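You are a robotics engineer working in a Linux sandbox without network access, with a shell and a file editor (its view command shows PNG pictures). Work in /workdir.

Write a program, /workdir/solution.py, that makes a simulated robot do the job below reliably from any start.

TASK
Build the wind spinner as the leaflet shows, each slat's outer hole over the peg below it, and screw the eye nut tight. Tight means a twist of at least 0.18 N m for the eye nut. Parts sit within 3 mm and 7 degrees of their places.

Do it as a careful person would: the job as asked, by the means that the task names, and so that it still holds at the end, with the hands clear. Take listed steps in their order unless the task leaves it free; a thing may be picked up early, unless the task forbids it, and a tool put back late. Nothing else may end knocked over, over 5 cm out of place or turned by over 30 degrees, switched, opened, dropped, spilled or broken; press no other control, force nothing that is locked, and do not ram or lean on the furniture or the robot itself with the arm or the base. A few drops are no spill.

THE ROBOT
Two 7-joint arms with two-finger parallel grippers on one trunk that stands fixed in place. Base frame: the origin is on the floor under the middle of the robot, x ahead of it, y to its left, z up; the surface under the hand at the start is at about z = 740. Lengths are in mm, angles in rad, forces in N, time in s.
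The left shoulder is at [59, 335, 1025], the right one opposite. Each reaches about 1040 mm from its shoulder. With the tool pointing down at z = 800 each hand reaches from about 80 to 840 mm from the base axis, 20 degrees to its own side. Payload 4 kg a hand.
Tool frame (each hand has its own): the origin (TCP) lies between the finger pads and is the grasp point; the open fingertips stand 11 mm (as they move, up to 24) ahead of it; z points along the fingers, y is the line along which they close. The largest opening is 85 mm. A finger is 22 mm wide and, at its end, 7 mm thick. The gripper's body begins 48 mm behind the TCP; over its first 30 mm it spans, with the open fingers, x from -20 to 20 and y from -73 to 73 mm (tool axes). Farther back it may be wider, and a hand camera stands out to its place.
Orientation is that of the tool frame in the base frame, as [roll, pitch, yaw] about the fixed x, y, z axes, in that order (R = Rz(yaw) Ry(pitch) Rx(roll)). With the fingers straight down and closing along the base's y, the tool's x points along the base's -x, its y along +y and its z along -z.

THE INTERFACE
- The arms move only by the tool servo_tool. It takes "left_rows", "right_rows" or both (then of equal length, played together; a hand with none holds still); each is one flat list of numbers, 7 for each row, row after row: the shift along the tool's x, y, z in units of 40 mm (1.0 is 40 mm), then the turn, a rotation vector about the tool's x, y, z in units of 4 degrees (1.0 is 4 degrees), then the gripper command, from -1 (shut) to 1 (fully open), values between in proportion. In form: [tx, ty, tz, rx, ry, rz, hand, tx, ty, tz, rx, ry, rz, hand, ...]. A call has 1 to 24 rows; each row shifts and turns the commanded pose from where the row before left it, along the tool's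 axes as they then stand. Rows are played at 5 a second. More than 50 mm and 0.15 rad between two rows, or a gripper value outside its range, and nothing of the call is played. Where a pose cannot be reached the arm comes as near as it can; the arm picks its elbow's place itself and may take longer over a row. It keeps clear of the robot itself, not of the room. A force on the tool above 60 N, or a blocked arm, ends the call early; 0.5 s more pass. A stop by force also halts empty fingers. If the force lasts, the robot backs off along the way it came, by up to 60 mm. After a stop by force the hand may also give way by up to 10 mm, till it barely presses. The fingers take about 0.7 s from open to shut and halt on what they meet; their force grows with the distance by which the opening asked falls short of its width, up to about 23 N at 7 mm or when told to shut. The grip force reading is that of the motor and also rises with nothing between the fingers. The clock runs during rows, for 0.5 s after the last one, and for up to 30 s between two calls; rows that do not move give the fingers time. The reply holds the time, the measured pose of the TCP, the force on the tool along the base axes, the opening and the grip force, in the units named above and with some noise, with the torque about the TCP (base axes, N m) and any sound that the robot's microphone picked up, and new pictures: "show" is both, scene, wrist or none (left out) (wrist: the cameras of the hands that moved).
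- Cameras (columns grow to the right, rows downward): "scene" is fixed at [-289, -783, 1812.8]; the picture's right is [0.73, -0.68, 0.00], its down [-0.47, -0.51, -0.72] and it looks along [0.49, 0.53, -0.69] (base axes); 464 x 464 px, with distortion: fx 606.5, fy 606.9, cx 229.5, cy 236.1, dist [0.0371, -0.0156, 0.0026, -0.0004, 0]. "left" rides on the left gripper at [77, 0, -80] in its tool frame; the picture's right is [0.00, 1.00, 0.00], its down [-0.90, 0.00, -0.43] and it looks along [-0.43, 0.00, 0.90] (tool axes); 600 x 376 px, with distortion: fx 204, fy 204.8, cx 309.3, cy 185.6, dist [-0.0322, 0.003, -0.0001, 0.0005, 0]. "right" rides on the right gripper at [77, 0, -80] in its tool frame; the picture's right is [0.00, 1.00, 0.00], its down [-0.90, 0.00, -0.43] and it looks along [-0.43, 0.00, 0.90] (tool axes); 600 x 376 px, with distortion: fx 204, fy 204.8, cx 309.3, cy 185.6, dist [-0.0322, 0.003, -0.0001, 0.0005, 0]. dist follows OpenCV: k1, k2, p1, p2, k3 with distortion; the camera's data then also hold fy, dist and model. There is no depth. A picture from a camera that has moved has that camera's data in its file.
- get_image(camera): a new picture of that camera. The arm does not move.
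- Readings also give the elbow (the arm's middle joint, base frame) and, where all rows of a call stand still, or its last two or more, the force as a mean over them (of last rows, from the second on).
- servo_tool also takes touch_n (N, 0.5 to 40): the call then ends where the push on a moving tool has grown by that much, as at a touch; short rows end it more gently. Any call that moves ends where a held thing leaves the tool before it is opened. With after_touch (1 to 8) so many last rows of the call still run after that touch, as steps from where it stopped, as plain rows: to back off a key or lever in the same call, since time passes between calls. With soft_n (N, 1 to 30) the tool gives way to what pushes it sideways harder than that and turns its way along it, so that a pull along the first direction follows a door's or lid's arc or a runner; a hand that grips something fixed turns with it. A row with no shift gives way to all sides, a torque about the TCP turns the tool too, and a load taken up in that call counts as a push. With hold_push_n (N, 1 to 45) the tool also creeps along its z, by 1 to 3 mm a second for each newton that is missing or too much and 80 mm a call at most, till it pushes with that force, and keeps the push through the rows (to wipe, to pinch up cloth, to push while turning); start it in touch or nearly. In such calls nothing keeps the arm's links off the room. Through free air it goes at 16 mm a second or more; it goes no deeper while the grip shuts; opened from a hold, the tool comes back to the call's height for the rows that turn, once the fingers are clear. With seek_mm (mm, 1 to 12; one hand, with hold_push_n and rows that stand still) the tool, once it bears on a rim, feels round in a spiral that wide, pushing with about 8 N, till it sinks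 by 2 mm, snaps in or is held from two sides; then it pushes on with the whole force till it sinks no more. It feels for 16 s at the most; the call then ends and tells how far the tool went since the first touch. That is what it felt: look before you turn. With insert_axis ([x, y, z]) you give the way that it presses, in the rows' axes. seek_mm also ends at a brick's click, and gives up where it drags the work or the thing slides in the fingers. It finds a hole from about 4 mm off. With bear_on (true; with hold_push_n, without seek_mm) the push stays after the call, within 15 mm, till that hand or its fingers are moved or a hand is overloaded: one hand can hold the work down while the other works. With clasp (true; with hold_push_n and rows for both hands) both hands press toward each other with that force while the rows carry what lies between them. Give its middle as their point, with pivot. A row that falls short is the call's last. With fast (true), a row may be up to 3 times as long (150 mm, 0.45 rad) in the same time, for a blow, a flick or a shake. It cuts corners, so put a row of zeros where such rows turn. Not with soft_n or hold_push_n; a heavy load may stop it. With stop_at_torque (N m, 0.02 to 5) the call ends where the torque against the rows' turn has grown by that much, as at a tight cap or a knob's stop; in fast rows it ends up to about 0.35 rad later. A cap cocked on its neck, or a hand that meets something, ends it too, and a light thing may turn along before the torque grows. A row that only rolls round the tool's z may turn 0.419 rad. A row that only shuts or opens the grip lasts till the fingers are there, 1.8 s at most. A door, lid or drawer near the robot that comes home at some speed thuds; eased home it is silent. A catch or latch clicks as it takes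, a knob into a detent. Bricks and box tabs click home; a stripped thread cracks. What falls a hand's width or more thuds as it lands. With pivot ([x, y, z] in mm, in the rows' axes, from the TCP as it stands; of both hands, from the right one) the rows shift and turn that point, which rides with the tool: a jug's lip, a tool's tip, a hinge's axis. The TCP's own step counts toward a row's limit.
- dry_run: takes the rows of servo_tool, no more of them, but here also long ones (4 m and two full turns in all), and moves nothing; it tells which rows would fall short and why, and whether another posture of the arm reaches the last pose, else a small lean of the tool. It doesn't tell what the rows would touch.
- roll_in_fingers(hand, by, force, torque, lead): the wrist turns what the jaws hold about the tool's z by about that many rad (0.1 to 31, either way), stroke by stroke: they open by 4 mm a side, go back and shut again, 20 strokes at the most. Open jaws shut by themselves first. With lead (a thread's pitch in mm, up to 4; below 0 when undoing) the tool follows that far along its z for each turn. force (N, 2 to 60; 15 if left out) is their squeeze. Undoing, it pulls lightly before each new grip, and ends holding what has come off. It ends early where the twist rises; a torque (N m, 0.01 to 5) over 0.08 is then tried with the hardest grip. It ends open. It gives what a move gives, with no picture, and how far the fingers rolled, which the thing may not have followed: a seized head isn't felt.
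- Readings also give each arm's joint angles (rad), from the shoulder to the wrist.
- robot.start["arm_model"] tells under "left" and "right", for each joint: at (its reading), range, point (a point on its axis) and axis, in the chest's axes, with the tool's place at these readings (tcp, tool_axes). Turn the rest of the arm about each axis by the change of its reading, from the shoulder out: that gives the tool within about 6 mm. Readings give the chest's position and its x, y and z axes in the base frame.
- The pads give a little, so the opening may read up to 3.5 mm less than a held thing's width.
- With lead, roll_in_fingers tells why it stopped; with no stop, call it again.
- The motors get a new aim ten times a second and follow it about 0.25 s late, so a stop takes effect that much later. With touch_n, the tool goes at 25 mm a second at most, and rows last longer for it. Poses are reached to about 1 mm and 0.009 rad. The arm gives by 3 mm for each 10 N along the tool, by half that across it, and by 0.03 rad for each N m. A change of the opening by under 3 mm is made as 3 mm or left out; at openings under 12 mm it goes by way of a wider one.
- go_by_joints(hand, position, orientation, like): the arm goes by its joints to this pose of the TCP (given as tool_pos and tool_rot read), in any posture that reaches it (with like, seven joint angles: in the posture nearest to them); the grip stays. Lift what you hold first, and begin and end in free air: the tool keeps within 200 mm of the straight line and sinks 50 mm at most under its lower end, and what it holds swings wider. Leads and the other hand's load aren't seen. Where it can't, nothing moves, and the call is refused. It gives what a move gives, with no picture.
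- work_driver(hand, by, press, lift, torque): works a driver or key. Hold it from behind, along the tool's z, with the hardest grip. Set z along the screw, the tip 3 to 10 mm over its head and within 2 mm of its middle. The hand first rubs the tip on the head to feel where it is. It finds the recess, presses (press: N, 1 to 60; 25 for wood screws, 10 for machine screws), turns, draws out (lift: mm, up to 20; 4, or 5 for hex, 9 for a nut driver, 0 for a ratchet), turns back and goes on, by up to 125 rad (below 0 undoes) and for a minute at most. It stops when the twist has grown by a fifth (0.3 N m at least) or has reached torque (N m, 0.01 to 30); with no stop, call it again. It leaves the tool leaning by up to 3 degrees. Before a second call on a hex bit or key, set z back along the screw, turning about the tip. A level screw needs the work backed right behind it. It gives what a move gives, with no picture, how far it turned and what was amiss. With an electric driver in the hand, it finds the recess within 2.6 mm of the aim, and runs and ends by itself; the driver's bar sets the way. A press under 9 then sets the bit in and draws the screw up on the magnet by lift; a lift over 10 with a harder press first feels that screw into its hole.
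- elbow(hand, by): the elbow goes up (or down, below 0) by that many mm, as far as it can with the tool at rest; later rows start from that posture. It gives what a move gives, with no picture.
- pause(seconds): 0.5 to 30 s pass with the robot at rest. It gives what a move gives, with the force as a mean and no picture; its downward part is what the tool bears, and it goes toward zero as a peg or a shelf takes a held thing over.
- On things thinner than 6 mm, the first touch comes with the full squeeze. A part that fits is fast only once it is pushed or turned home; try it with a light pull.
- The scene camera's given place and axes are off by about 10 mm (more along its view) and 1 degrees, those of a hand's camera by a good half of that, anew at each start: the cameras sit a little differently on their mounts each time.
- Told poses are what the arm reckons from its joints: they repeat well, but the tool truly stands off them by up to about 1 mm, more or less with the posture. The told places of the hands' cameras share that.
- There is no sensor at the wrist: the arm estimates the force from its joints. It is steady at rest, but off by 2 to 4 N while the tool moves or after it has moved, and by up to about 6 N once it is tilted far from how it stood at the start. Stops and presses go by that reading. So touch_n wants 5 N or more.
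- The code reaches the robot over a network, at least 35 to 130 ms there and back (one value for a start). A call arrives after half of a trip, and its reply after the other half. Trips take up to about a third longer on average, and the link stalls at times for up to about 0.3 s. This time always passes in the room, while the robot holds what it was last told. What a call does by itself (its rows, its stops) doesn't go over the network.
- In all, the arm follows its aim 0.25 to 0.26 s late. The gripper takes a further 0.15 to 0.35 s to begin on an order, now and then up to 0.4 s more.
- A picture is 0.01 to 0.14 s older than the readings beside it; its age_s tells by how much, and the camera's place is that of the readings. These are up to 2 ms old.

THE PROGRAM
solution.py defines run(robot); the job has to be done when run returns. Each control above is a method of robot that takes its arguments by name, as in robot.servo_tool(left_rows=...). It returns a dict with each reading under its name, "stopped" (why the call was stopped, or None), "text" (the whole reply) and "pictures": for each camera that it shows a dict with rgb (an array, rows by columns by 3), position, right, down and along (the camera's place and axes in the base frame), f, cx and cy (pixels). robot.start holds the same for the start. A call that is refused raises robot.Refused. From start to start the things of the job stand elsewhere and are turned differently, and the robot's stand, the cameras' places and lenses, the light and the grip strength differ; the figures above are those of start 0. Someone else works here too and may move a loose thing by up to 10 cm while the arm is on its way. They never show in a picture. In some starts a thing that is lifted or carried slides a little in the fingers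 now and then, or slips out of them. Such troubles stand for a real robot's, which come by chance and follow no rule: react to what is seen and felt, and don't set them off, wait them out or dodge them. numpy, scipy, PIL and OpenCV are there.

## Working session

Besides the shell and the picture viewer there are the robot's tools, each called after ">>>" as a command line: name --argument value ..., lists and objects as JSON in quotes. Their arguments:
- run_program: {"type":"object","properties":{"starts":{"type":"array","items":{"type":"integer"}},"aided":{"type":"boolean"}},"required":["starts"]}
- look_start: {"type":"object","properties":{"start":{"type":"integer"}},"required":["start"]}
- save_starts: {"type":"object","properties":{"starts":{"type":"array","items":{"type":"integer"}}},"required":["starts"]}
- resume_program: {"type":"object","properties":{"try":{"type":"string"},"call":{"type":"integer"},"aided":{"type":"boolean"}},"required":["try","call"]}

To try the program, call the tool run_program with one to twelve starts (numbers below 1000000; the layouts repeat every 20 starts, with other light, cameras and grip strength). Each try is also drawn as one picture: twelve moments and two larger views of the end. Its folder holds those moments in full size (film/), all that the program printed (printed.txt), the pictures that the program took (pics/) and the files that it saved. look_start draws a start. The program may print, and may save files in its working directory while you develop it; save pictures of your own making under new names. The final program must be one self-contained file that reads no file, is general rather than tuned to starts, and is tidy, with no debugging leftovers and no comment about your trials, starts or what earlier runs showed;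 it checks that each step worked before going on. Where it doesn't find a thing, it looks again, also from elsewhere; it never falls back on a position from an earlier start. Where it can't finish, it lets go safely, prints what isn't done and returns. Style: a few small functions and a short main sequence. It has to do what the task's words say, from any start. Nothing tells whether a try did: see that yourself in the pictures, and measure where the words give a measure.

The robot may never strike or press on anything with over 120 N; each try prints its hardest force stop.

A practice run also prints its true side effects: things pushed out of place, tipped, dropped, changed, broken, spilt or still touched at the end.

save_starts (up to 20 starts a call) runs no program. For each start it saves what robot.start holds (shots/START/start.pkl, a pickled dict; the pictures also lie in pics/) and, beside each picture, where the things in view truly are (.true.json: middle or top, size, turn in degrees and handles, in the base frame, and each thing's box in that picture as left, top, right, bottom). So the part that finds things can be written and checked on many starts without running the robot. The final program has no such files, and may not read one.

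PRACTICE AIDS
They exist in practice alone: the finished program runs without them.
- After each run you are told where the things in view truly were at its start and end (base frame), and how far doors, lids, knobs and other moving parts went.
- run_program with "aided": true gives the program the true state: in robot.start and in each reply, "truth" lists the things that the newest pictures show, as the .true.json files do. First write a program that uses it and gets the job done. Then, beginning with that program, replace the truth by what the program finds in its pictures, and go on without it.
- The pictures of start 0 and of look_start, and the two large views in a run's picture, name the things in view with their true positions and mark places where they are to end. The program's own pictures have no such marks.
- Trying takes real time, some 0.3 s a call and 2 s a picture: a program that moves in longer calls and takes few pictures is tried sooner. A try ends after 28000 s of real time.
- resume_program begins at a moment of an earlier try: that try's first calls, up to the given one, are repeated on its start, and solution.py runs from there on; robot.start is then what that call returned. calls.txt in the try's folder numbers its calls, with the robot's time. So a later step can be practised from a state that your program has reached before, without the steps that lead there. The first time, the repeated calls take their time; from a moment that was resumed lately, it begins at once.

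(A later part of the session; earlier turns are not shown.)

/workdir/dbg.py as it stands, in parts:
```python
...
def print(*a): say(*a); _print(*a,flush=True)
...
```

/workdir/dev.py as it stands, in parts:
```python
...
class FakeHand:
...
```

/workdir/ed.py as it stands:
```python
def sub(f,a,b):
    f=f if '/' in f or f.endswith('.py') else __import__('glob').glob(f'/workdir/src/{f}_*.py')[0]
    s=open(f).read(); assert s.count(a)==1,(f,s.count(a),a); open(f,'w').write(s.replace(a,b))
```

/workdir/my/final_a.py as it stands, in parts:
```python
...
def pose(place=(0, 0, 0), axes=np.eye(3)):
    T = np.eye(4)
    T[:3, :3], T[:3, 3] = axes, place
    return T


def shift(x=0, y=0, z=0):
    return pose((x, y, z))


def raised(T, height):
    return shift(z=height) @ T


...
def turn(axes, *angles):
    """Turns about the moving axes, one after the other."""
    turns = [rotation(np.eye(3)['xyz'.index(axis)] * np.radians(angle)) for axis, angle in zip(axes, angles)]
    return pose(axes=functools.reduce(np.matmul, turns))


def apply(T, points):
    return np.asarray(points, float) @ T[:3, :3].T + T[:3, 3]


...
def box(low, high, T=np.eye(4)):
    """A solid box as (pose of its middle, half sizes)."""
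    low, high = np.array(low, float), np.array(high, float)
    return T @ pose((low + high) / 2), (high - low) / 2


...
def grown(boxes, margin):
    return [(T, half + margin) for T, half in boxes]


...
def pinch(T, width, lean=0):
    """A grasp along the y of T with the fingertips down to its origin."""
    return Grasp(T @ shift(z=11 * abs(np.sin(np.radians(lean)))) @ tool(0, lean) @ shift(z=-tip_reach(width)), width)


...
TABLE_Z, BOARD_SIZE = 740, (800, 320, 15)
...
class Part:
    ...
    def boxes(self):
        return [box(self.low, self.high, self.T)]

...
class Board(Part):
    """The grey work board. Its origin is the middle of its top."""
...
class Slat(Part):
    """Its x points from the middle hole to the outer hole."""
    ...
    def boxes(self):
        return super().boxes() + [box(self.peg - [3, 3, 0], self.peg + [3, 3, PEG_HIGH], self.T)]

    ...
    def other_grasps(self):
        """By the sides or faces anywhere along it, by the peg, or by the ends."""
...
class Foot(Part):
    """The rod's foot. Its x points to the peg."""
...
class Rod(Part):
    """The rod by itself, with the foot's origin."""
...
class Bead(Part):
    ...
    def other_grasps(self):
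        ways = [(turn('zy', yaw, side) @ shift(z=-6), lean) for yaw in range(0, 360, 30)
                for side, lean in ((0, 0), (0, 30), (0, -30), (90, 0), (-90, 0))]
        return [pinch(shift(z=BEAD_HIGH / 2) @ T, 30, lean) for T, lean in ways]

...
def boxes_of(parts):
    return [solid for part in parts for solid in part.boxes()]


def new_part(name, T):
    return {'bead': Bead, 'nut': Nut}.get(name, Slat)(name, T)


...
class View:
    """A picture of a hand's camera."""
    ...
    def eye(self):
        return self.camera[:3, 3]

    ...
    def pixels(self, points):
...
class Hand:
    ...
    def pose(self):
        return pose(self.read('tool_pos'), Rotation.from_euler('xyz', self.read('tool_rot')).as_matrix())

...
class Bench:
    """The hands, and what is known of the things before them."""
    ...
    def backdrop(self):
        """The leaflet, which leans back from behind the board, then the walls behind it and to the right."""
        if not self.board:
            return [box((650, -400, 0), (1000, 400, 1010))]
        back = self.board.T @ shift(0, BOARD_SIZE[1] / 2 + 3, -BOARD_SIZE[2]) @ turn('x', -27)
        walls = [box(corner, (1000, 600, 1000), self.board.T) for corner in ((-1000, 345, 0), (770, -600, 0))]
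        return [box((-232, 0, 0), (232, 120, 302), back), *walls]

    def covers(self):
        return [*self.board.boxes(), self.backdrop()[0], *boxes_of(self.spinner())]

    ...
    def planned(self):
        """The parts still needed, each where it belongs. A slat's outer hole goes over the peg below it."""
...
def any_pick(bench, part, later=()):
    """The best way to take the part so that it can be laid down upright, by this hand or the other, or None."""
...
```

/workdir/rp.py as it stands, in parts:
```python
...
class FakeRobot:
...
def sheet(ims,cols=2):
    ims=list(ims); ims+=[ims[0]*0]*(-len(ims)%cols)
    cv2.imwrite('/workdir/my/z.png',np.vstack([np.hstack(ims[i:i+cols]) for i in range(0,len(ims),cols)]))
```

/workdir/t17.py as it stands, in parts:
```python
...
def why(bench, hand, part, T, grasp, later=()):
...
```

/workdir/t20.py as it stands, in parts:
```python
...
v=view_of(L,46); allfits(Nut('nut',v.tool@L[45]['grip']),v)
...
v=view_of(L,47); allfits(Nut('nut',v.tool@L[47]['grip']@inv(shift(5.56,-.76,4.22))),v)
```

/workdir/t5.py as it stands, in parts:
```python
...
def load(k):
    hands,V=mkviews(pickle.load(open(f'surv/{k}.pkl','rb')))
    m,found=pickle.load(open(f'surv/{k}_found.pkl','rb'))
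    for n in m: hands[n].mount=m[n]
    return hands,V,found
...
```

View /workdir/runs/049_start410/film.png

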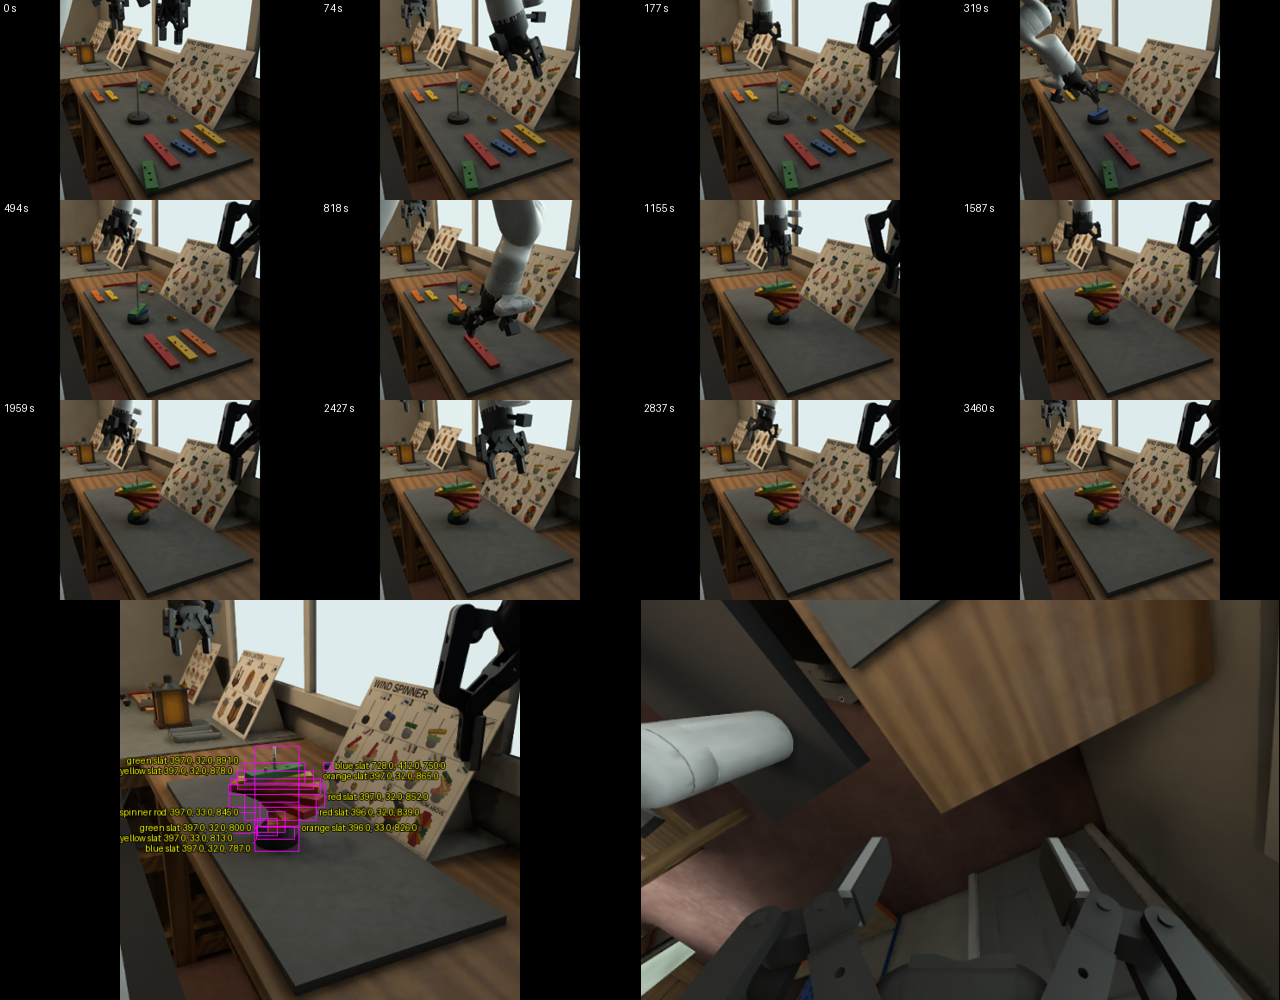

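```bash
cd /workdir; cat rp.py t17.py; ls runs/049_start410/pics/*.png | xargs -n1 basename | tr '\n' ' ' | cut -c1-2500; cat runs/049_start410/pics/$(ls runs/049_start410/pics | grep json | sed -n 60p)
```

```text
from dev import *
class FakeRobot:
    def __init__(s,k): s.start=pickle.load(open(f'/workdir/shots/{k%20}/start.pkl','rb'))
def restore(b,S):
    for h,d in zip(b.hands,S['hands']):
        for k,v in d.items(): setattr(h,k,v)
        if h.load: h.load=new_part(*h.load)
    b.board,b.foot,b.rod=Board('board',S['board']),Foot('foot',S['foot']),Rod('rod',S['rod'])
    b.loose=[new_part(*p) for p in S['loose']]; b.stack=[new_part(*p) for p in S['stack']]
    return b
def rundir(n): return glob.glob(f'/workdir/runs/{n:03d}_start{CUR[0]}*')[0]
def bench_at(d,call):
    k=int(d.split('start')[1].split('_')[0].split('/')[0]); return restore(Bench(FakeRobot(k)),pickle.load(open(f'{d}/snap_{call}.pkl','rb')))
def logs(d): return pickle.load(open(f'{d}/log.pkl','rb'))
def view_of(L,i):
    d=L[i]; h=FakeHand(d['hand']); h.mount=d['mount']; h.grey=d['grey']; h.pose=d['tool']; h.opening=d['opening']; return View(d,h)
def six(T,U=np.eye(4)): return offset(U,T)*[1,1,1,57.3,57.3,57.3]
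def sheet(ims,cols=2):
    ims=list(ims); ims+=[ims[0]*0]*(-len(ims)%cols)
    cv2.imwrite('/workdir/my/z.png',np.vstack([np.hstack(ims[i:i+cols]) for i in range(0,len(ims),cols)]))
from rp import *
def why(bench, hand, part, T, grasp, later=()):
    at = T @ grasp.pose
    if at[2, 2] > -0.55 or at[1, 3] * hand.side < -250: return 'dir'
    hover = at @ shift(z=-HOVER)
    entry = raised(hover, max(CRUISE - hover[2, 3], 0))
    entry = entry if hand.arm.room(entry) > -0.5 else pointing_down(entry)
    lift = bench.over_rod(T, 25) @ grasp.pose if bench.on_rod(T) else raised(at, 40)
    room = hand.arm.room(at, lift, *between(hover, entry, 3))
    way_out = between(at, lift, 7) + between(lift, entry, 7)
    carrying = [solid for P in way_out for solid in hand_boxes(P, grasp.width)]
    out=[]
    for spare in (8,5,3):
        opening = min(grasp.width + 2 * spare, 85)
        boxes = [solid for P in between(at, hover, 4) + between(hover, entry, 5) for solid in hand_boxes(P, opening)]
        obs=bench.obstacles(part)
        cl=[clearance(boxes+carrying,[o]) for o in obs]
        out.append((round(min(cl),2),int(np.argmin(cl)),obs[int(np.argmin(cl))][0][:3,3].round()))
    return f'room {room:.2f}',out
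if __name__=='__main__':
  for d,call in (('runs/030_start56',274),('runs/030_start56',636),('runs/030_start45',80),('runs/030_start45',520),('runs/030_start50',80)):
    try: b=bench_at(d,call)
    except Exception as e: print(d,call,e,glob.glob(d+'/snap*')[:40]); continue
    L=logs(d)
    name=b.needed()[0]
    print(d,call,name)
    for i,l in enumerate(L):
        if call<l['call']<call+20 and l['load']:
            h=b.hands[l['hand']=='right']; p=next(p for p in b.loose if p.name==name)
            g=Grasp(inv(l['grip']),28)
            print(i,l['call'],'grasp',g.pose[:3,3],g.pose[:3,2], why(b,h,p,raised(b.planned()[0].T,1.5),g))
    for h in b.hands:
        p=next(p for p in b.loose if p.name==name)
        for g in p.proper_grasps():
            print(h.name,g.pose[:3,3],g.pose[:3,2],why(b,h,p,raised(b.planned()[0].T,1.5),g))
000_left.png 000_right.png 000_scene.png 004_left.png 006_left.png 009_left.png 011_left.png 014_left.png 016_left.png 019_left.png 023_right.png 026_right.png 029_right.png 031_right.png 034_right.png 036_right.png 039_right.png 045_left.png 047_left.png 050_left.png 052_left.png 055_left.png 057_left.png 060_left.png 065_right.png 067_right.png 070_right.png 072_right.png 074_right.png 077_right.png 079_right.png 085_right.png 096_right.png 099_right.png 1000_left.png 1002_left.png 1006_right.png 1008_right.png 1010_right.png 1013_right.png 1015_right.png 1017_right.png 1019_right.png 1024_left.png 1026_left.png 1028_left.png 1030_left.png 1032_left.png 1034_left.png 1036_left.png 1039_right.png 1041_right.png 1043_right.png 1045_right.png 1047_right.png 1049_right.png 1051_right.png 1056_left.png 1058_left.png 1060_left.png 1062_left.png 1064_left.png 1066_left.png 1068_left.png 1072_right.png 1074_right.png 1076_right.png 1078_right.png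 1080_right.png 1082_right.png 1084_right.png 109_right.png 115_right.png 126_right.png 129_right.png 138_right.png 145_right.png 156_right.png 158_right.png 186_right.png 191_left.png 193_left.png 195_left.png 197_left.png 199_left.png 202_left.png 204_left.png 207_right.png 209_right.png 212_right.png 214_right.png 216_right.png 218_right.png 220_right.png 225_left.png 227_left.png 230_left.png 232_left.png 234_left.png 236_left.png 238_left.png 243_right.png 245_right.png 247_right.png 249_right.png 251_right.png 253_right.png 256_right.png 261_right.png 272_right.png 274_right.png 283_right.png 288_right.png 296_right.png 298_right.png 307_right.png 312_right.png 324_right.png 326_right.png 335_right.png 341_left.png 351_left.png 353_left.png 362_left.png 368_right.png 378_right.png 381_right.png 391_left.png 403_left.png 407_left.png 418_left.png 420_left.png 429_left.png 433_left.png 444_left.png 446_left.png 455_left.png 459_left.png 467_left.png 469_left.png 479_left.png 483_left.png 490_left.png 496_left.png 498_left.png 500_left.png 502_left.png 504_left.png 506_left.png 509_left.png 512_right.png 514_right.png 516_right.png 518_right.png 520_right.png 522_right.png 524_right.png 529_left.png 531_left.png 533_left.png 535_left.png 537_left.png 539_left.png 541_left.png 546_right.png 548_right.png 550_right.png 552_right.png 554_right.png 556_right.png 558_right.png 564_left.png 566_left.png 568_left.png 570_left.png 572_left.png 574_left.png 576_left.png 579_right.png 581_right.png 583_right.png 585_right.png 5
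{"position": [448.0, 347.9, 1101.3], "right": [-0.7815, 0.5793, 0.2319], "down": [0.5954, 0.8034, -0.0007], "along": [-0.1867, 0.1375, -0.9728], "f": 204.0, "cx": 309.3, "cy": 185.6, "fy": 204.8, "dist": [-0.0322, 0.003, -0.0001, 0.0005, 0], "model": "radial", "age_s": 0.018}
```

```bash
cd /workdir && sed -n 470,500p runs/049_start410/calls.txt; python - <<'E'
import glob,cv2,numpy as np
d='runs/049_start410/pics/'
im=[cv2.imread(d+x+'_left.png') for x in ('483','490','529','531','533','566')]
cv2.imwrite('my/z.png',np.vstack([np.hstack(im[i:i+2]) for i in (0,2,4)]))
E
cat runs/049_start410/pics/490_left.json
```

```text
470 1245.9 s go_by_joints
471 1246.7 s servo_tool
472 1252.4 s go_by_joints
473 1253.2 s servo_tool
474 1256.5 s go_by_joints
475 1257.2 s servo_tool
476 1261.7 s go_by_joints
477 1262.5 s servo_tool
478 1280.6 s go_by_joints
479 1293.0 s go_by_joints
480 1293.8 s servo_tool
481 1294.7 s servo_tool
482 1296.6 s go_by_joints
483 1297.4 s servo_tool
484 1312.2 s go_by_joints
485 1313.1 s servo_tool
486 1315.9 s go_by_joints
487 1316.7 s servo_tool
488 1321.2 s go_by_joints
489 1322.0 s servo_tool
490 1326.1 s go_by_joints
491 1327.0 s servo_tool
492 1331.5 s go_by_joints
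493 1332.3 s servo_tool
494 1343.5 s go_by_joints
495 1356.0 s go_by_joints
496 1356.8 s servo_tool
497 1357.6 s servo_tool
498 1359.6 s go_by_joints
499 1360.4 s servo_tool
500 1375.2 s go_by_joints
{"position": [689.5, 469.5, 1068.5], "right": [0.0852, -0.9963, -0.0005], "down": [-0.8949, -0.0767, 0.4396], "along": [-0.438, -0.037, -0.8983], "f": 204.0, "cx": 309.3, "cy": 185.6, "fy": 204.8, "dist": [-0.0322, 0.003, -0.0001, 0.0005, 0], "model": "radial", "age_s": 0.024}
```

View /workdir/my/z.png

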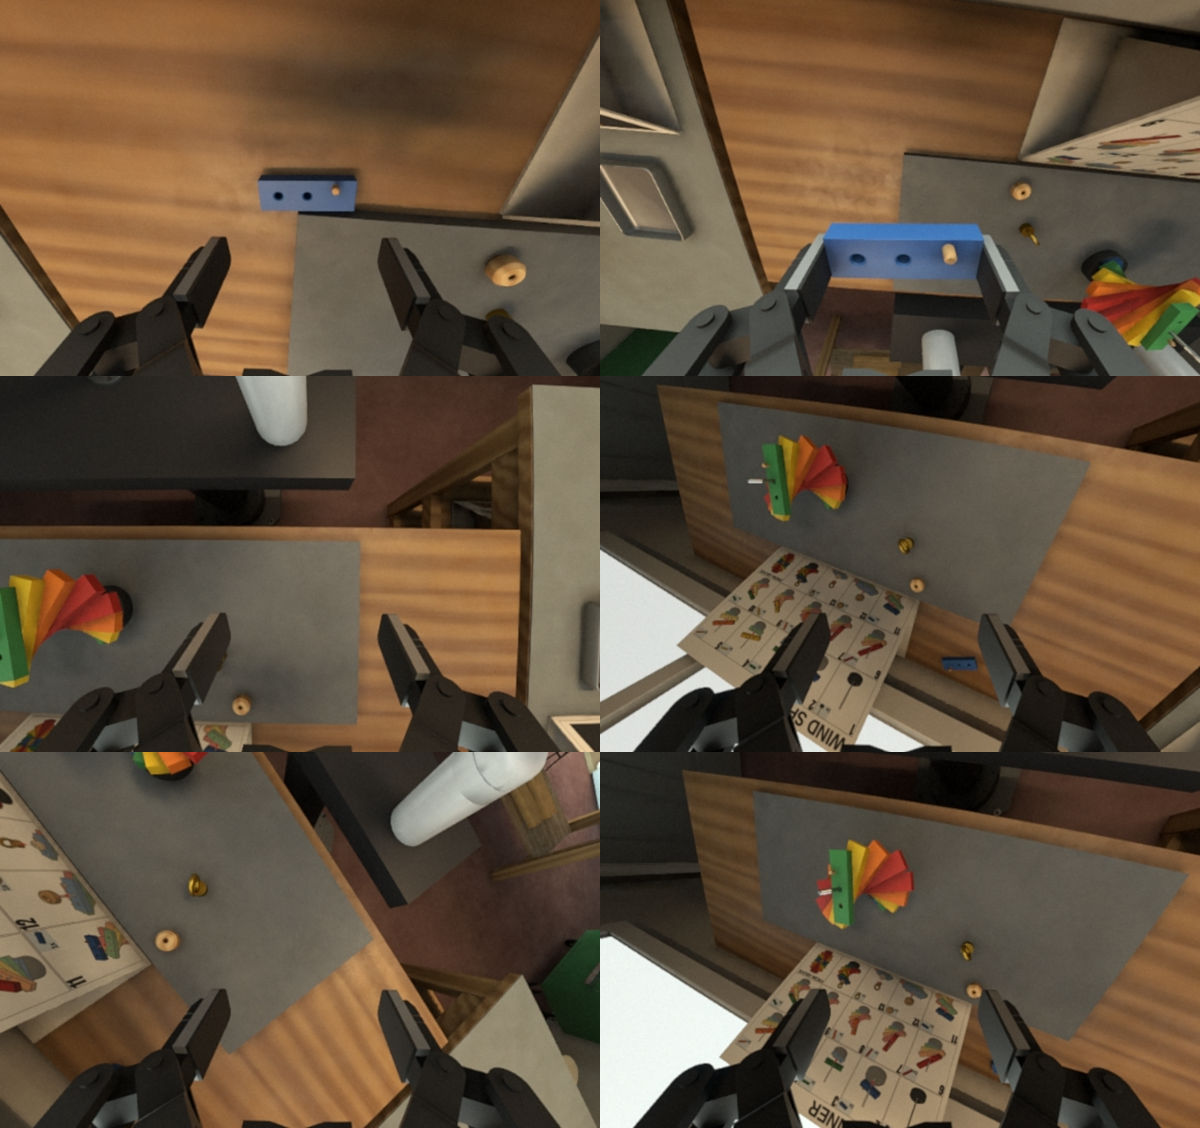

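```bash
cd /workdir && cat dev.py | head -30; cat par.sh; cat > t43.py <<'E'
from t17 import *
import collections,time
def bench(k=10,bx=436,by=70):
    b=Bench(FakeRobot(k)); b.board=Board('board',shift(bx,by,755)@turn('z',-90))
    b.foot=Foot('foot',shift(bx-39,by-38,755)@turn('z',28)); b.rod=Rod('rod',b.foot.T)
    for i in range(9): b.stack.append(b.planned()[0])
    return b
if __name__=='__main__':
    b=bench(); p=Slat('blue',shift(728,412,740)@turn('z',-59)); b.loose=[p]
    t=time.time(); print(any_pick(b,p),time.time()-t)
    h=b.hands[0]; R=[]
    for g in p.other_grasps():
        w=why(b,h,p,p.T,g)
        if w!='dir': R.append((w[1][2][0],w[0],g.width,(p.T@g.pose)[:3,2].round(2),w[1][2]))
    for r in sorted(R,key=lambda r:-r[0])[:25]: print(r)
E
python t43.py
```

```text
import pickle,json,glob,sys,time
exec(''.join(open(f).read() for f in sorted(glob.glob('/workdir/src/[a-y]_*.py'))))
np.set_printoptions(suppress=True,linewidth=200,precision=2)
class FakeHand:
    def __init__(s,name): s.name=name; s.mount=np.eye(4); s.grey=np.array([95.,95,95]); s.ground=grid(range(300, 580, 8), range(-330, 330, 8), TABLE_Z + 15); s.side=1 if name=='left' else -1; s.shoulder=np.array([59,335*s.side,1025])
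    def read(s,w): return s.opening
def mkviews(ds,hands=None):
    hands=hands or {n:FakeHand(n) for n in ('left','right')}
    out=[]
    for d in ds:
        h=hands[d['hand']]; h.pose=d['tool']; h.opening=d['opening']; out.append(View(d,h))
    return hands,out
def truth(s):
    th={}
    for c in ['scene','left','right']:
        for t in json.load(open(f'/workdir/shots/{s%20}/pics/000_{c}.true.json'))['things']: th.setdefault((t['name'],tuple(t['centre'])),t)
    return list(th.values())
def draw(v,parts,S=2,crop=None,covers=()):
    im=cv2.resize((255*np.clip(v.rgb/2.6,0,1)**0.8).astype(np.uint8)[:,:,::-1],None,fx=S,fy=S,interpolation=cv2.INTER_CUBIC)
    for part in parts:
        P,sl,miss=measure(part,v,2,covers)
        if len(P)==0: continue
        for p,m in zip(v.pixels(P),miss):
            cv2.circle(im,(int((p[0]+.5)*S*16-8),int((p[1]+.5)*S*16-8)),14,(255,255,255) if abs(m)<0.8 else (255,0,255),-1,cv2.LINE_AA,4)
    if crop is not None: im=im[crop[1]*S:crop[3]*S,crop[0]*S:crop[2]*S]
    return im
def desc(p): return f"{p.name:7s} {p.T[:3,3]} head {heading(p.T[:,0]):7.1f} tilt {tilt(p.T):6.1f}"
def mdesc(h): return offset(np.eye(4),h.mount)*[1,1,1,57.3,57.3,57.3]
#!/bin/bash
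OMP_NUM_THREADS=1 python $1 0 1 2 3 4 5 6 7 8 9 > my/o1.txt 2>&1 &
OMP_NUM_THREADS=1 python $1 10 11 12 13 14 15 16 17 18 19 > my/o2.txt 2>&1
wait; cat my/o1.txt my/o2.txt | sed 's/np.float64//g'
Access(rating=np.float64(5.563345805719287), hand=<dev.Hand object at 0x7f4883ef01a0>, grasp=Grasp(pose=array([[ -0.  ,  -1.  ,   0.  , -22.55],
       [ -0.91,   0.  ,   0.42, -13.78],
       [ -0.42,   0.  ,  -0.91,  41.32],
       [  0.  ,   0.  ,   0.  ,   1.  ]]), width=6), T=array([[  0.52,   0.86,   0.  , 728.  ],
       [ -0.86,   0.52,   0.  , 412.  ],
       [  0.  ,   0.  ,   1.  , 740.  ],
       [  0.  ,   0.  ,   0.  ,   1.  ]]), opening=22, entry=array([[ -0.78,  -0.52,   0.36, 679.21],
       [ -0.47,   0.86,   0.22, 409.  ],
       [ -0.42,   0.  ,  -0.91, 990.  ],
       [  0.  ,   0.  ,   0.  ,   1.  ]]), lift=array([[ -0.78,  -0.52,   0.36, 704.57],
       [ -0.47,   0.86,   0.22, 424.23],
       [ -0.42,   0.  ,  -0.91, 821.32],
       [  0.  ,   0.  ,   0.  ,   1.  ]])) 0.576268196105957
(np.float64(13.98), 'room 0.96', 6, array([ 0.36,  0.22, -0.91]), (np.float64(13.98), 0, array([550.,   0., 370.])))
(np.float64(-0.07), 'room 0.84', 6, array([ 0.,  0., -1.]), (np.float64(-0.07), 26, array([ 908.,   70., 1255.])))
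(np.float64(-0.07), 'room 0.84', 6, array([ 0.,  0., -1.]), (np.float64(-0.07), 26, array([ 908.,   70., 1255.])))
(np.float64(-0.07), 'room 1.00', 6, array([-0., -0., -1.]), (np.float64(-0.07), 26, array([ 908.,   70., 1255.])))
(np.float64(-0.07), 'room 1.00', 6, array([-0., -0., -1.]), (np.float64(-0.07), 26, array([ 908.,   70., 1255.])))
(np.float64(-0.08), 'room -1.37', 28, array([ 0., -0., -1.]), (np.float64(-0.08), 26, array([ 908.,   70., 1255.])))
(np.float64(-0.08), 'room -1.37', 28, array([ 0., -0., -1.]), (np.float64(-0.08), 26, array([ 908.,   70., 1255.])))
(np.float64(-0.08), 'room -1.37', 28, array([ 0., -0., -1.]), (np.float64(-0.08), 26, array([ 908.,   70., 1255.])))
(np.float64(-0.08), 'room -1.37', 28, array([ 0., -0., -1.]), (np.float64(-0.08), 26, array([ 908.,   70., 1255.])))
(np.float64(-0.08), 'room -4.17', 28, array([ 0., -0., -1.]), (np.float64(-0.08), 26, array([ 908.,   70., 1255.])))
(np.float64(-0.08), 'room -4.17', 28, array([ 0., -0., -1.]), (np.float64(-0.08), 26, array([ 908.,   70., 1255.])))
(np.float64(-0.08), 'room -4.17', 28, array([ 0., -0., -1.]), (np.float64(-0.08), 26, array([ 908.,   70., 1255.])))
(np.float64(-0.08), 'room -4.17', 28, array([ 0., -0., -1.]), (np.float64(-0.08), 26, array([ 908.,   70., 1255.])))
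(np.float64(-0.08), 'room 0.04', 28, array([ 0., -0., -1.]), (np.float64(-0.08), 26, array([ 908.,   70., 1255.])))
(np.float64(-0.08), 'room 0.04', 28, array([ 0., -0., -1.]), (np.float64(-0.08), 26, array([ 908.,   70., 1255.])))
(np.float64(-0.08), 'room 0.04', 28, array([ 0., -0., -1.]), (np.float64(-0.08), 26, array([ 908.,   70., 1255.])))
(np.float64(-0.08), 'room 0.04', 28, array([ 0., -0., -1.]), (np.float64(-0.08), 26, array([ 908.,   70., 1255.])))
(np.float64(-0.08), 'room -1.37', 28, array([-0.,  0., -1.]), (np.float64(-0.08), 26, array([ 908.,   70., 1255.])))
(np.float64(-0.08), 'room -1.37', 28, array([-0.,  0., -1.]), (np.float64(-0.08), 26, array([ 908.,   70., 1255.])))
(np.float64(-0.08), 'room -1.37', 28, array([-0.,  0., -1.]), (np.float64(-0.08), 26, array([ 908.,   70., 1255.])))
(np.float64(-0.08), 'room -1.37', 28, array([-0.,  0., -1.]), (np.float64(-0.08), 26, array([ 908.,   70., 1255.])))
(np.float64(-0.08), 'room 0.04', 28, array([-0.,  0., -1.]), (np.float64(-0.08), 26, array([ 908.,   70., 1255.])))
(np.float64(-0.08), 'room 0.04', 28, array([-0.,  0., -1.]), (np.float64(-0.08), 26, array([ 908.,   70., 1255.])))
(np.float64(-0.08), 'room 0.04', 28, array([-0.,  0., -1.]), (np.float64(-0.08), 26, array([ 908.,   70., 1255.])))
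(np.float64(-0.08), 'room 0.04', 28, array([-0.,  0., -1.]), (np.float64(-0.08), 26, array([ 908.,   70., 1255.])))
```

```bash
cd /workdir && cat > t44.py <<'E'
from t43 import *
import sys
b=bench()
name=sys.argv[1]
for y in (412,500,-280):
  for x in range(660,770,15):
    row=''
    for hd in range(0,360,30):
        p=new_part(name,shift(x,y,740)@turn('z',hd+1)); b.loose=[p]
        if max(apply(p.T,[[s*p.length/2,t*14,0] for s in(1,-1) for t in (1,-1)])[:,0])>781: row+=' '; continue
        w=any_pick(b,p)
        row+='.' if not w else 'p' if w.grasp.width==6 else 'e' if w.grasp.width==80 else 'S'
    print(name,y,x,row,flush=True)
E
OMP_NUM_THREADS=1 python t44.py blue > my/o1.txt & OMP_NUM_THREADS=1 python t44.py yellow > my/o2.txt; wait; paste my/o1.txt my/o2.txt; grep -n "345\|770" src/*.py
```

```text
blue 412 660 SSSSSSSSSSSS	yellow 412 660 SSSSSSSSSSSS
blue 412 675 SSSSSSSSSSSS	yellow 412 675 SSSSSSSSSSSS
blue 412 690 SSSSSSSSSSSS	yellow 412 690 SSSSSSSSSSSS
blue 412 705 SSSSSSSSSSSS	yellow 412 705 SSSSSSSSSSSS
blue 412 720 SSppSSSSpppS	yellow 412 720   SpS   SpS 
blue 412 735 SS...SSS.ppS	yellow 412 735   ...   .pp 
blue 412 750    .     p  	yellow 412 750    .     p  
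blue 412 765    .     .  	yellow 412 765    .     .  
blue 500 660 SSSSSSSSSSSS	yellow 500 660 SSSSSSSSSSSS
blue 500 675 SSSSSSSSSSSS	yellow 500 675 SSSSSSSSSSSS
blue 500 690 SSSSSSSSSSSS	yellow 500 690 SSSSSSSSSSSS
blue 500 705 SSSSSSSSSSSS	yellow 500 705 SSSSSSSSSSSS
blue 500 720 SSppSSSSpppS	yellow 500 720   SpS   SpS 
blue 500 735 SS...SSS.ppS	yellow 500 735   ...   .pp 
blue 500 750    .     p  	yellow 500 750    .     p  
blue 500 765    .     .  	yellow 500 765    .     .  
blue -280 660 SSSSSSSSSSSS	yellow -280 660 SSSSSSSSSSSS
blue -280 675 SSSSSSSSSSSS	yellow -280 675 SSSSSSSSSSSS
blue -280 690 SSSSSSSSSSSS	yellow -280 690 SSSSSSSSSSSS
blue -280 705 SSSSSSSSSSSS	yellow -280 705 SSSSSSSSSSSS
blue -280 720 SSpp.SSS.ppS	yellow -280 720   SpS   SpS 
blue -280 735 SS...SSS.ppS	yellow -280 735   ...   .pp 
blue -280 750    .     p  	yellow -280 750    .     p  
blue -280 765    .     .  	yellow -280 765    .     .  
src/f_bench.py:37:        walls = [box(corner, (1000, 600, 1000), self.board.T) for corner in ((-1000, 345, 0), (770, -600, 0))]
```

```bash
cd /workdir && python - <<'E'
from t43 import *
import json
b=bench()
ims=[]
for n in ('490','531','483','568'):
    j=json.load(open(f'runs/049_start410/pics/{n}_left.json')); im=cv2.imread(f'runs/049_start410/pics/{n}_left.png')
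    j['rgb']=im[:,:,::-1].copy(); h=FakeHand('left'); h.pose=np.eye(4); h.opening=85; v=View(j,h)
    im=cv2.resize(im,None,fx=1.5,fy=1.5)
    for (x,z),c in (((781,740),(0,0,255)),((781,900),(255,0,255)),((781,1000),(255,0,0))):
        P=np.c_[np.full(60,x),np.linspace(-300,900,60),np.full(60,z)]
        for q in v.pixels(P): cv2.circle(im,(int(q[0]*1.5),int(q[1]*1.5)),2,c,-1)
    ims.append(im)
sheet(ims)
E
```

```text
(no output)
```

View /workdir/my/z.png

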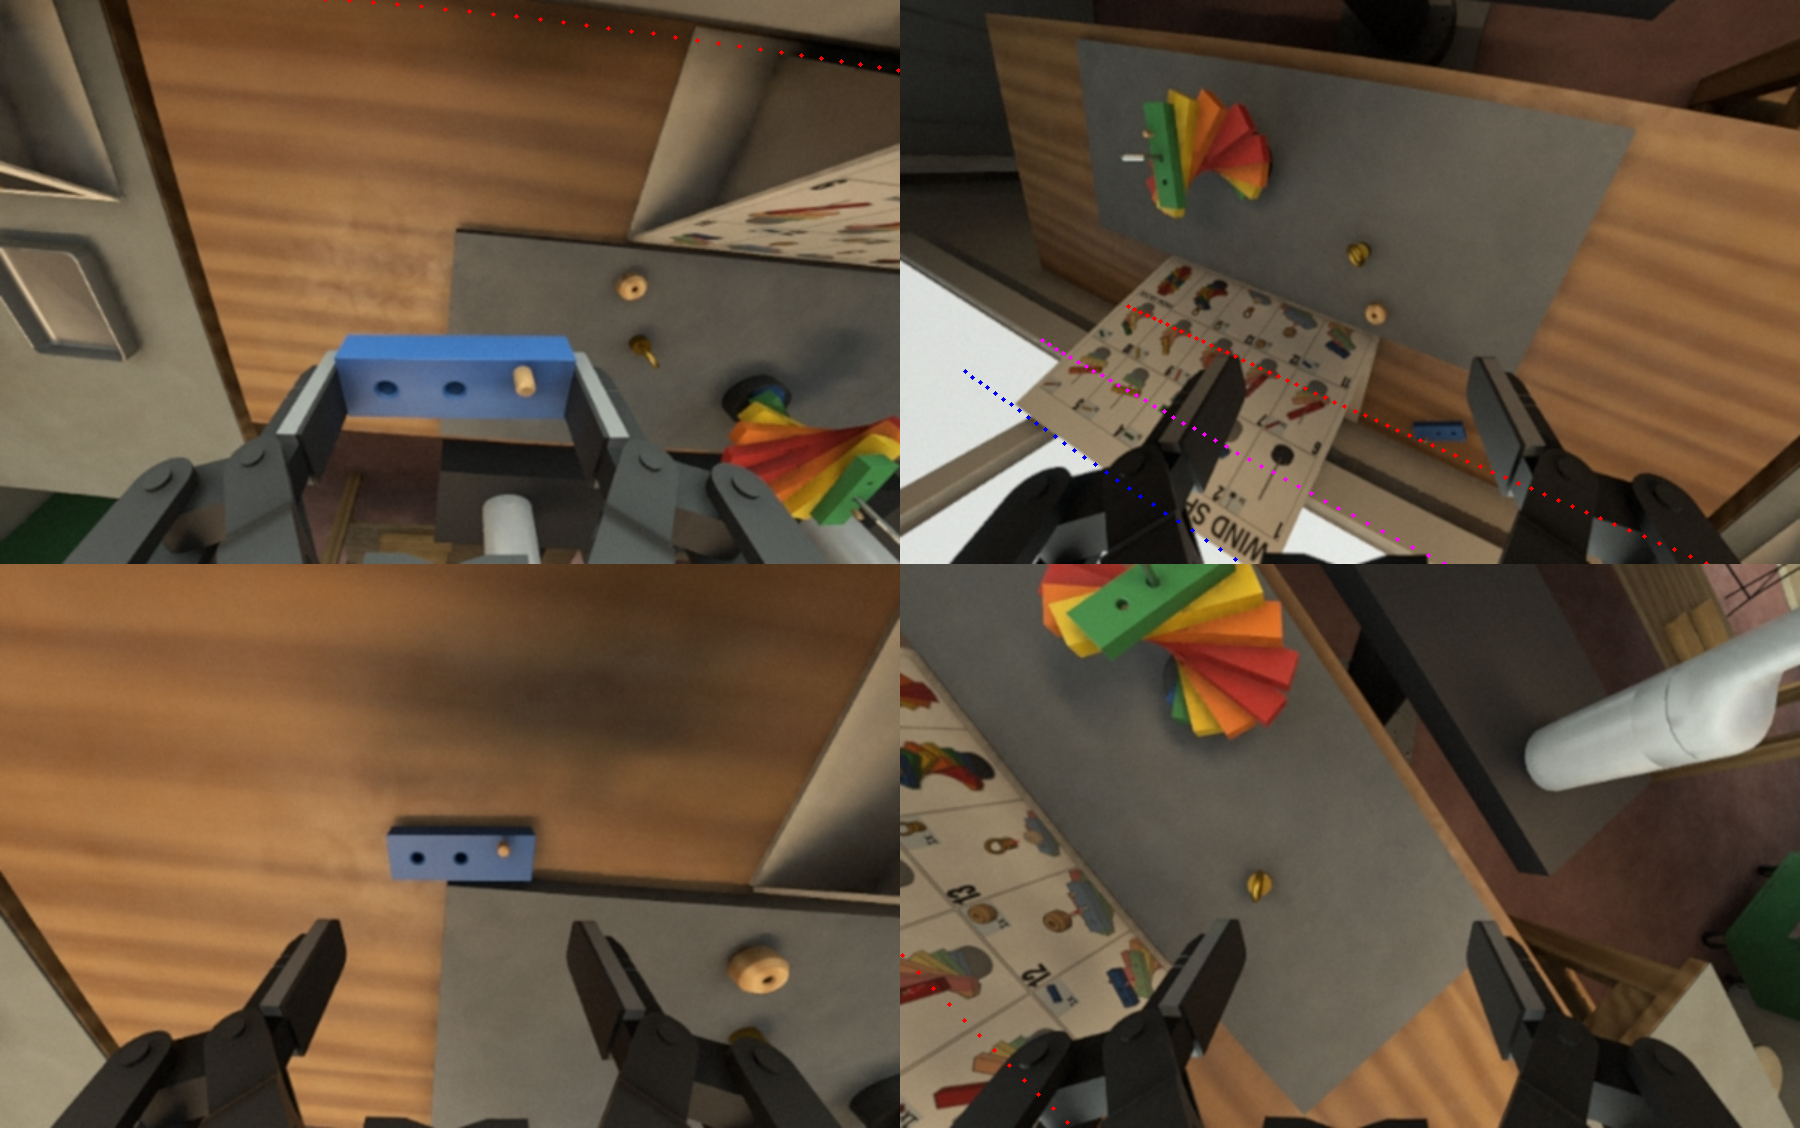

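```bash
cd /workdir && cp -r src my/src_bak6 && cat > e2.py <<'E'
from ed import sub
sub('b','''        for yaw, (x, z, lean) in itertools.product(range(0, 360, 90), ((0, 1.5, 0), (0, 3, 0), (5, 1, 25))):
            grasps.append(pinch(pose(self.peg) @ turn('z', yaw) @ shift(x, 0, z), 6, lean))
        for roll, yaw in itertools.product(range(0, 360, 20), (90, -90)) if self.length < 85 else ():
            grasps.append(pinch(middle @ turn('xz', roll, yaw) @ shift(z=-4), self.length))
''','''        for yaw, (x, z, lean) in itertools.product(range(0, 360, 30), ((0, 1.5, 0), (0, 3, 0), (5, 1, 25))):
            grasps.append(pinch(pose(self.peg) @ turn('z', yaw) @ shift(x, 0, z), 6, lean))
        for roll, yaw, z in itertools.product(range(0, 360, 20), (90, -90), (-4, -1)) if self.length < 85 else ():
            grasps.append(pinch(middle @ turn('xz', roll, yaw) @ shift(z=z), self.length))
''')
E
python e2.py; sed -i 's/for y in (412,500,-280)/for y in (412,)/; s/range(660,770,15)/range(704,770,8)/' t44.py; OMP_NUM_THREADS=1 python t44.py blue > my/o1.txt & OMP_NUM_THREADS=1 python t44.py yellow > my/o2.txt; wait; paste my/o1.txt my/o2.txt; grep -h ' w6 ' runs/0[34]*/say.txt | head; grep -c ' w80 ' runs/0[34]*/say.txt | grep -v ':0'
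```

```text
blue 412 704 SSSSSSSSSSSS	yellow 412 704 SSSSSSSSSSSS
blue 412 712 SSSpSSSSSeSS	yellow 412 712 SSSpSSSSSpSS
blue 412 720 SSpppSSSpepS	yellow 412 720   SpS   SpS 
blue 412 728 SSpe.SSppepS	yellow 412 728   ppS   ppS 
blue 412 736 Sppe.SS.pepS	yellow 412 736   p.    pp  
blue 412 744   p..   .pp 	yellow 412 744    .     p  
blue 412 752    .     p  	yellow 412 752    .     p  
blue 412 760    .     .  	yellow 412 760    .     .  
blue 412 768             	yellow 412 768             
[69 243s r279]   pick blue [591.86 324.71 739.09] h12.5 t0.0 left lean 25 w6 op22 r5.9
[375 993s r1262]   pick green [615.52 425.3  739.29] h-89.9 t0.0 left lean 0 w6 op22 r6.3
[69 303s r253]   pick green [611.36 424.08 745.83] h-86.7 t32.3 left lean 25 w6 op22 r5.2
[263 548s r998]   pick yellow [560.02 337.8  739.37] h2.4 t0.0 left lean 25 w6 op22 r6.8
[366 1034s r1530]   pick green [615.4  423.72 739.5 ] h-89.8 t0.0 left lean 0 w6 op22 r6.3
runs/037_start61/say.txt:1
runs/037_start62/say.txt:1
runs/038_start82/say.txt:2
runs/038_start90/say.txt:1
runs/044_start250/say.txt:1
```

```bash
cd /workdir && cat > e2.py <<'E'
from ed import sub
sub('f','''        """All that a hand must miss on its way to the part."""
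        table = box((0, -1000, 0), (1100, 1000, self.board.T[2, 3] - BOARD_SIZE[2]))
        others = boxes_of(other for other in self.loose if other is not part)
        return [table, *grown(self.board.boxes(), [2, 2, 0]), *self.covers()[1:], *grown(self.backdrop()[1:], 22),
                *grown(others, [1.5, 1.5, 0.5])]
''','''        """All that a hand must miss on its way to the part. Only the fingertips may come close to a wall."""
        table = box((0, -1000, 0), (1100, 1000, self.board.T[2, 3] - BOARD_SIZE[2]))
        walls = [(raised(T, up), half + margin) for T, half in self.backdrop()[1:] for up, margin in ((0, 9), (45, 22))]
        others = grown(boxes_of(other for other in self.loose if other is not part), [1.5, 1.5, 0.5])
        return [table, *grown(self.board.boxes(), [2, 2, 0]), *self.covers()[1:], *walls, *others]
''')
E
python e2.py; OMP_NUM_THREADS=1 python t44.py blue > my/o1.txt & OMP_NUM_THREADS=1 python t44.py yellow > my/o2.txt; wait; paste my/o1.txt my/o2.txt; awk 'length>120' src/*.py; grep -n "go_by" runs/049_start410/calls.txt | awk '$1>0' | sed -n 1,3p; awk '$2>1060 && $2<1190' runs/049_start410/calls.txt | head -60
```

```text
blue 412 704 SSSSSSSSSSSS	yellow 412 704 SSSSSSSSSSSS
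blue 412 712 SSSpSSSSSeSS	yellow 412 712 SSSpSSSSSpSS
blue 412 720 SSpppSSSpepS	yellow 412 720   SpS   SpS 
blue 412 728 SSpe.SSppepS	yellow 412 728   ppS   ppS 
blue 412 736 Sppe.SS.pepS	yellow 412 736   p.    pp  
blue 412 744   p..   .pp 	yellow 412 744    .     p  
blue 412 752    .     p  	yellow 412 752    .     p  
blue 412 760    .     .  	yellow 412 760    .     .  
blue 412 768             	yellow 412 768             
1:1 3.3 s go_by_joints
2:2 10.9 s go_by_joints
4:4 13.6 s go_by_joints
386 1060.3 s servo_tool
387 1071.8 s go_by_joints
388 1073.2 s servo_tool
389 1074.0 s servo_tool
390 1075.6 s servo_tool
391 1076.4 s servo_tool
392 1078.2 s servo_tool
393 1079.5 s servo_tool
394 1081.7 s servo_tool
395 1083.1 s servo_tool
396 1084.1 s servo_tool
397 1096.5 s go_by_joints
398 1097.3 s servo_tool
399 1098.2 s servo_tool
400 1099.6 s servo_tool
401 1100.4 s servo_tool
402 1101.7 s servo_tool
403 1103.7 s servo_tool
404 1106.2 s servo_tool
405 1108.2 s servo_tool
406 1109.0 s servo_tool
407 1110.2 s servo_tool
408 1111.2 s servo_tool
409 1112.8 s servo_tool
410 1113.7 s servo_tool
411 1114.6 s servo_tool
412 1125.1 s go_by_joints
413 1126.5 s servo_tool
414 1127.3 s servo_tool
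415 1128.9 s servo_tool
416 1129.7 s servo_tool
417 1131.8 s servo_tool
418 1133.5 s servo_tool
419 1135.7 s servo_tool
420 1137.1 s servo_tool
421 1140.1 s go_by_joints
422 1140.9 s servo_tool
423 1142.4 s servo_tool
424 1143.2 s servo_tool
425 1144.4 s servo_tool
426 1146.4 s servo_tool
427 1148.4 s servo_tool
428 1150.4 s servo_tool
429 1151.2 s servo_tool
430 1152.4 s servo_tool
431 1153.4 s servo_tool
432 1155.3 s servo_tool
433 1156.2 s servo_tool
434 1157.1 s servo_tool
435 1162.1 s go_by_joints
436 1163.5 s servo_tool
437 1164.3 s servo_tool
438 1165.3 s servo_tool
439 1166.3 s servo_tool
440 1168.3 s servo_tool
441 1170.2 s servo_tool
442 1172.4 s servo_tool
443 1174.1 s servo_tool
444 1174.9 s servo_tool
445 1177.0 s go_by_joints
```

```bash
cd /workdir && cat > e2.py <<'E'
from ed import sub
sub('b','''        for yaw, (x, z, lean) in itertools.product(range(0, 360, 30), ((0, 1.5, 0), (0, 3, 0), (5, 1, 25))):
''','''        for yaw, (x, z, lean) in itertools.product(range(0, 360, 30), ((0, 1.5, 0), (0, 3, 0), (5, 1, 25), (6, 1, 35))):
''')
E
python e2.py; OMP_NUM_THREADS=1 python t44.py blue > my/o1.txt & OMP_NUM_THREADS=1 python t44.py yellow > my/o2.txt; wait; paste my/o1.txt my/o2.txt; awk 'length>120' src/*.py; awk '$1>=436 && $1<=470' runs/049_start410/calls.txt | tr '\n' ';'; for r in $(grep -l ' w6 ' runs/0[34]*/say.txt); do echo == $r; grep -A6 ' w6 ' $r | cut -c1-170; done
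```

```text
blue 412 704 SSSSSSSSSSSS	yellow 412 704 SSSSSSSSSSSS
blue 412 712 SSpppSSSpeSS	yellow 412 712 SSpppSSSppSS
blue 412 720 SSpppSSSpepS	yellow 412 720   Spp   ppS 
blue 412 728 SSpp.SSppepS	yellow 412 728   ppS   ppS 
blue 412 736 Sppe.SS.pepS	yellow 412 736   p.    pp  
blue 412 744   p..   .pp 	yellow 412 744    .     p  
blue 412 752    .     p  	yellow 412 752    .     p  
blue 412 760    .     .  	yellow 412 760    .     .  
blue 412 768             	yellow 412 768             
436 1163.5 s servo_tool;437 1164.3 s servo_tool;438 1165.3 s servo_tool;439 1166.3 s servo_tool;440 1168.3 s servo_tool;441 1170.2 s servo_tool;442 1172.4 s servo_tool;443 1174.1 s servo_tool;444 1174.9 s servo_tool;445 1177.0 s go_by_joints;446 1178.0 s servo_tool;447 1179.0 s servo_tool;448 1180.5 s go_by_joints;449 1187.8 s go_by_joints;450 1189.7 s servo_tool;451 1191.5 s go_by_joints;452 1192.3 s servo_tool;453 1197.0 s go_by_joints;454 1197.8 s servo_tool;455 1200.7 s go_by_joints;456 1201.5 s servo_tool;457 1207.2 s go_by_joints;458 1208.0 s servo_tool;459 1211.2 s go_by_joints;460 1212.0 s servo_tool;461 1216.4 s go_by_joints;462 1217.2 s servo_tool;463 1229.0 s go_by_joints;464 1233.1 s go_by_joints;465 1234.9 s servo_tool;466 1236.8 s go_by_joints;467 1237.6 s servo_tool;468 1242.3 s go_by_joints;469 1243.1 s servo_tool;470 1245.9 s go_by_joints;== runs/034_start51/say.txt
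[69 243s r279]   pick blue [591.86 324.71 739.09] h12.5 t0.0 left lean 25 w6 op22 r5.9
[79 298s r305]   picked True hover fix [ 0.27 -1.49 -0.02 -0.36 -0.04 -0.05] l p[563.9 345.8 989.8] F[1.7 0.9 1.4] M[-0.11  0.12 -0.05] op5.9 gf23.7 
[80 299s r307]    look 30 inhand [-0.07  0.46  0.09  0.52 -0.35  0.04] ag 0.9
[80 299s r307]   lay down
[90 318s r326]   laid blue [457.74  18.86 754.09] h-135.1 t0.0
[90 318s r326] == step 0 blue
[90 318s r329]   pick blue [457.74  18.86 754.09] h-135.1 t0.0 left lean 35 w28 op44 r9.4
== runs/034_start79/say.txt
[375 993s r1262]   pick green [615.52 425.3  739.29] h-89.9 t0.0 left lean 0 w6 op22 r6.3
[385 1028s r1287]   picked True hover fix [ 1.29  0.75  0.03  0.45 -0.09  0.35] l p[606.8 446.9 990.7] F[-1.2  2.5 -2.2] M[-0.36 -0.07  0.01] op5.9 gf29.5 
[386 1029s r1288]    look 93 inhand [-0.52  0.69  1.06  1.05  0.03 -0.19] ag 0.99
[386 1029s r1288]   lay down
[396 1044s r1310]   laid green [434.88 233.14 754.29] h-135.1 t0.0
[396 1044s r1310] == step 8 green
[396 1044s r1312]   pick green [434.88 233.14 754.29] h-135.1 t0.0 left lean 0 w28 op44 r9.8
== runs/035_start39/say.txt
[69 303s r253]   pick green [611.36 424.08 745.83] h-86.7 t32.3 left lean 25 w6 op22 r5.2
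[78 317s r263]   picked True hover fix [-0.08  0.01  0.08  0.21  0.03 -0.03] l p[628.9 447.6 989.9] F[-1.   1.   0.9] M[-0.27 -0.13  0.07] op6.1 gf34.2 
[79 318s r265]    look 30 inhand [-0.55 -0.29  1.01 -0.03  0.58 -0.21] ag 0.97
[79 318s r265]   lay down
[89 337s r285]   laid green [436.63 232.14 754.48] h179.5 t0.0
[89 337s r285] The wind spinner is built and its eye nut is tight.
== runs/038_start85/say.txt
[263 548s r998]   pick yellow [560.02 337.8  739.37] h2.4 t0.0 left lean 25 w6 op22 r6.8
[274 573s r1020]   picked True hover fix [ 0.67 -0.49  0.3  -0.24 -0.07  0.18] l p[536.6 363.1 990.7] F[ 0.7  0.1 -0.3] M[-0.22  0.13  0.07] op6.0 gf20.4 
[275 573s r1022]    look 48 inhand [ 0.15  0.14 -0.1  -0.09  0.09  0.02] ag 0.98
[275 573s r1022]   lay down
[285 592s r1050]   laid yellow [445.8  237.67 754.36] h-134.7 t0.0
[285 592s r1050] == step 7 yellow
[285 592s r1051]   pick yellow [445.8  237.67 754.36] h-134.7 t0.0 left lean 0 w28 op44 r9.5
== runs/044_start239/say.txt
[366 1034s r1530]   pick green [615.4  423.72 739.5 ] h-89.8 t0.0 left lean 0 w6 op22 r6.3
[376 1097s r1575]   picked True hover fix [-0.53  0.79 -0.24  0.18  0.07 -0.07] l p[607.5 446.5 989.7] F[0.  0.8 2.2] M[-0.1   0.01 -0.16] op6.1 gf29.4 
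[377 1099s r1577]    look 94 inhand [-0.17  0.56 -0.05  0.89  0.05 -0.24] ag 0.96
[377 1099s r1577]   lay down
[387 1115s r1616]   laid green [515.31 148.88 754.5 ] h-134.8 t0.0
[387 1115s r1616] == step 8 green
[387 1115s r1620]   pick green [515.31 148.88 754.5 ] h-134.8 t0.0 left lean 0 w28 op44 r9.7
```

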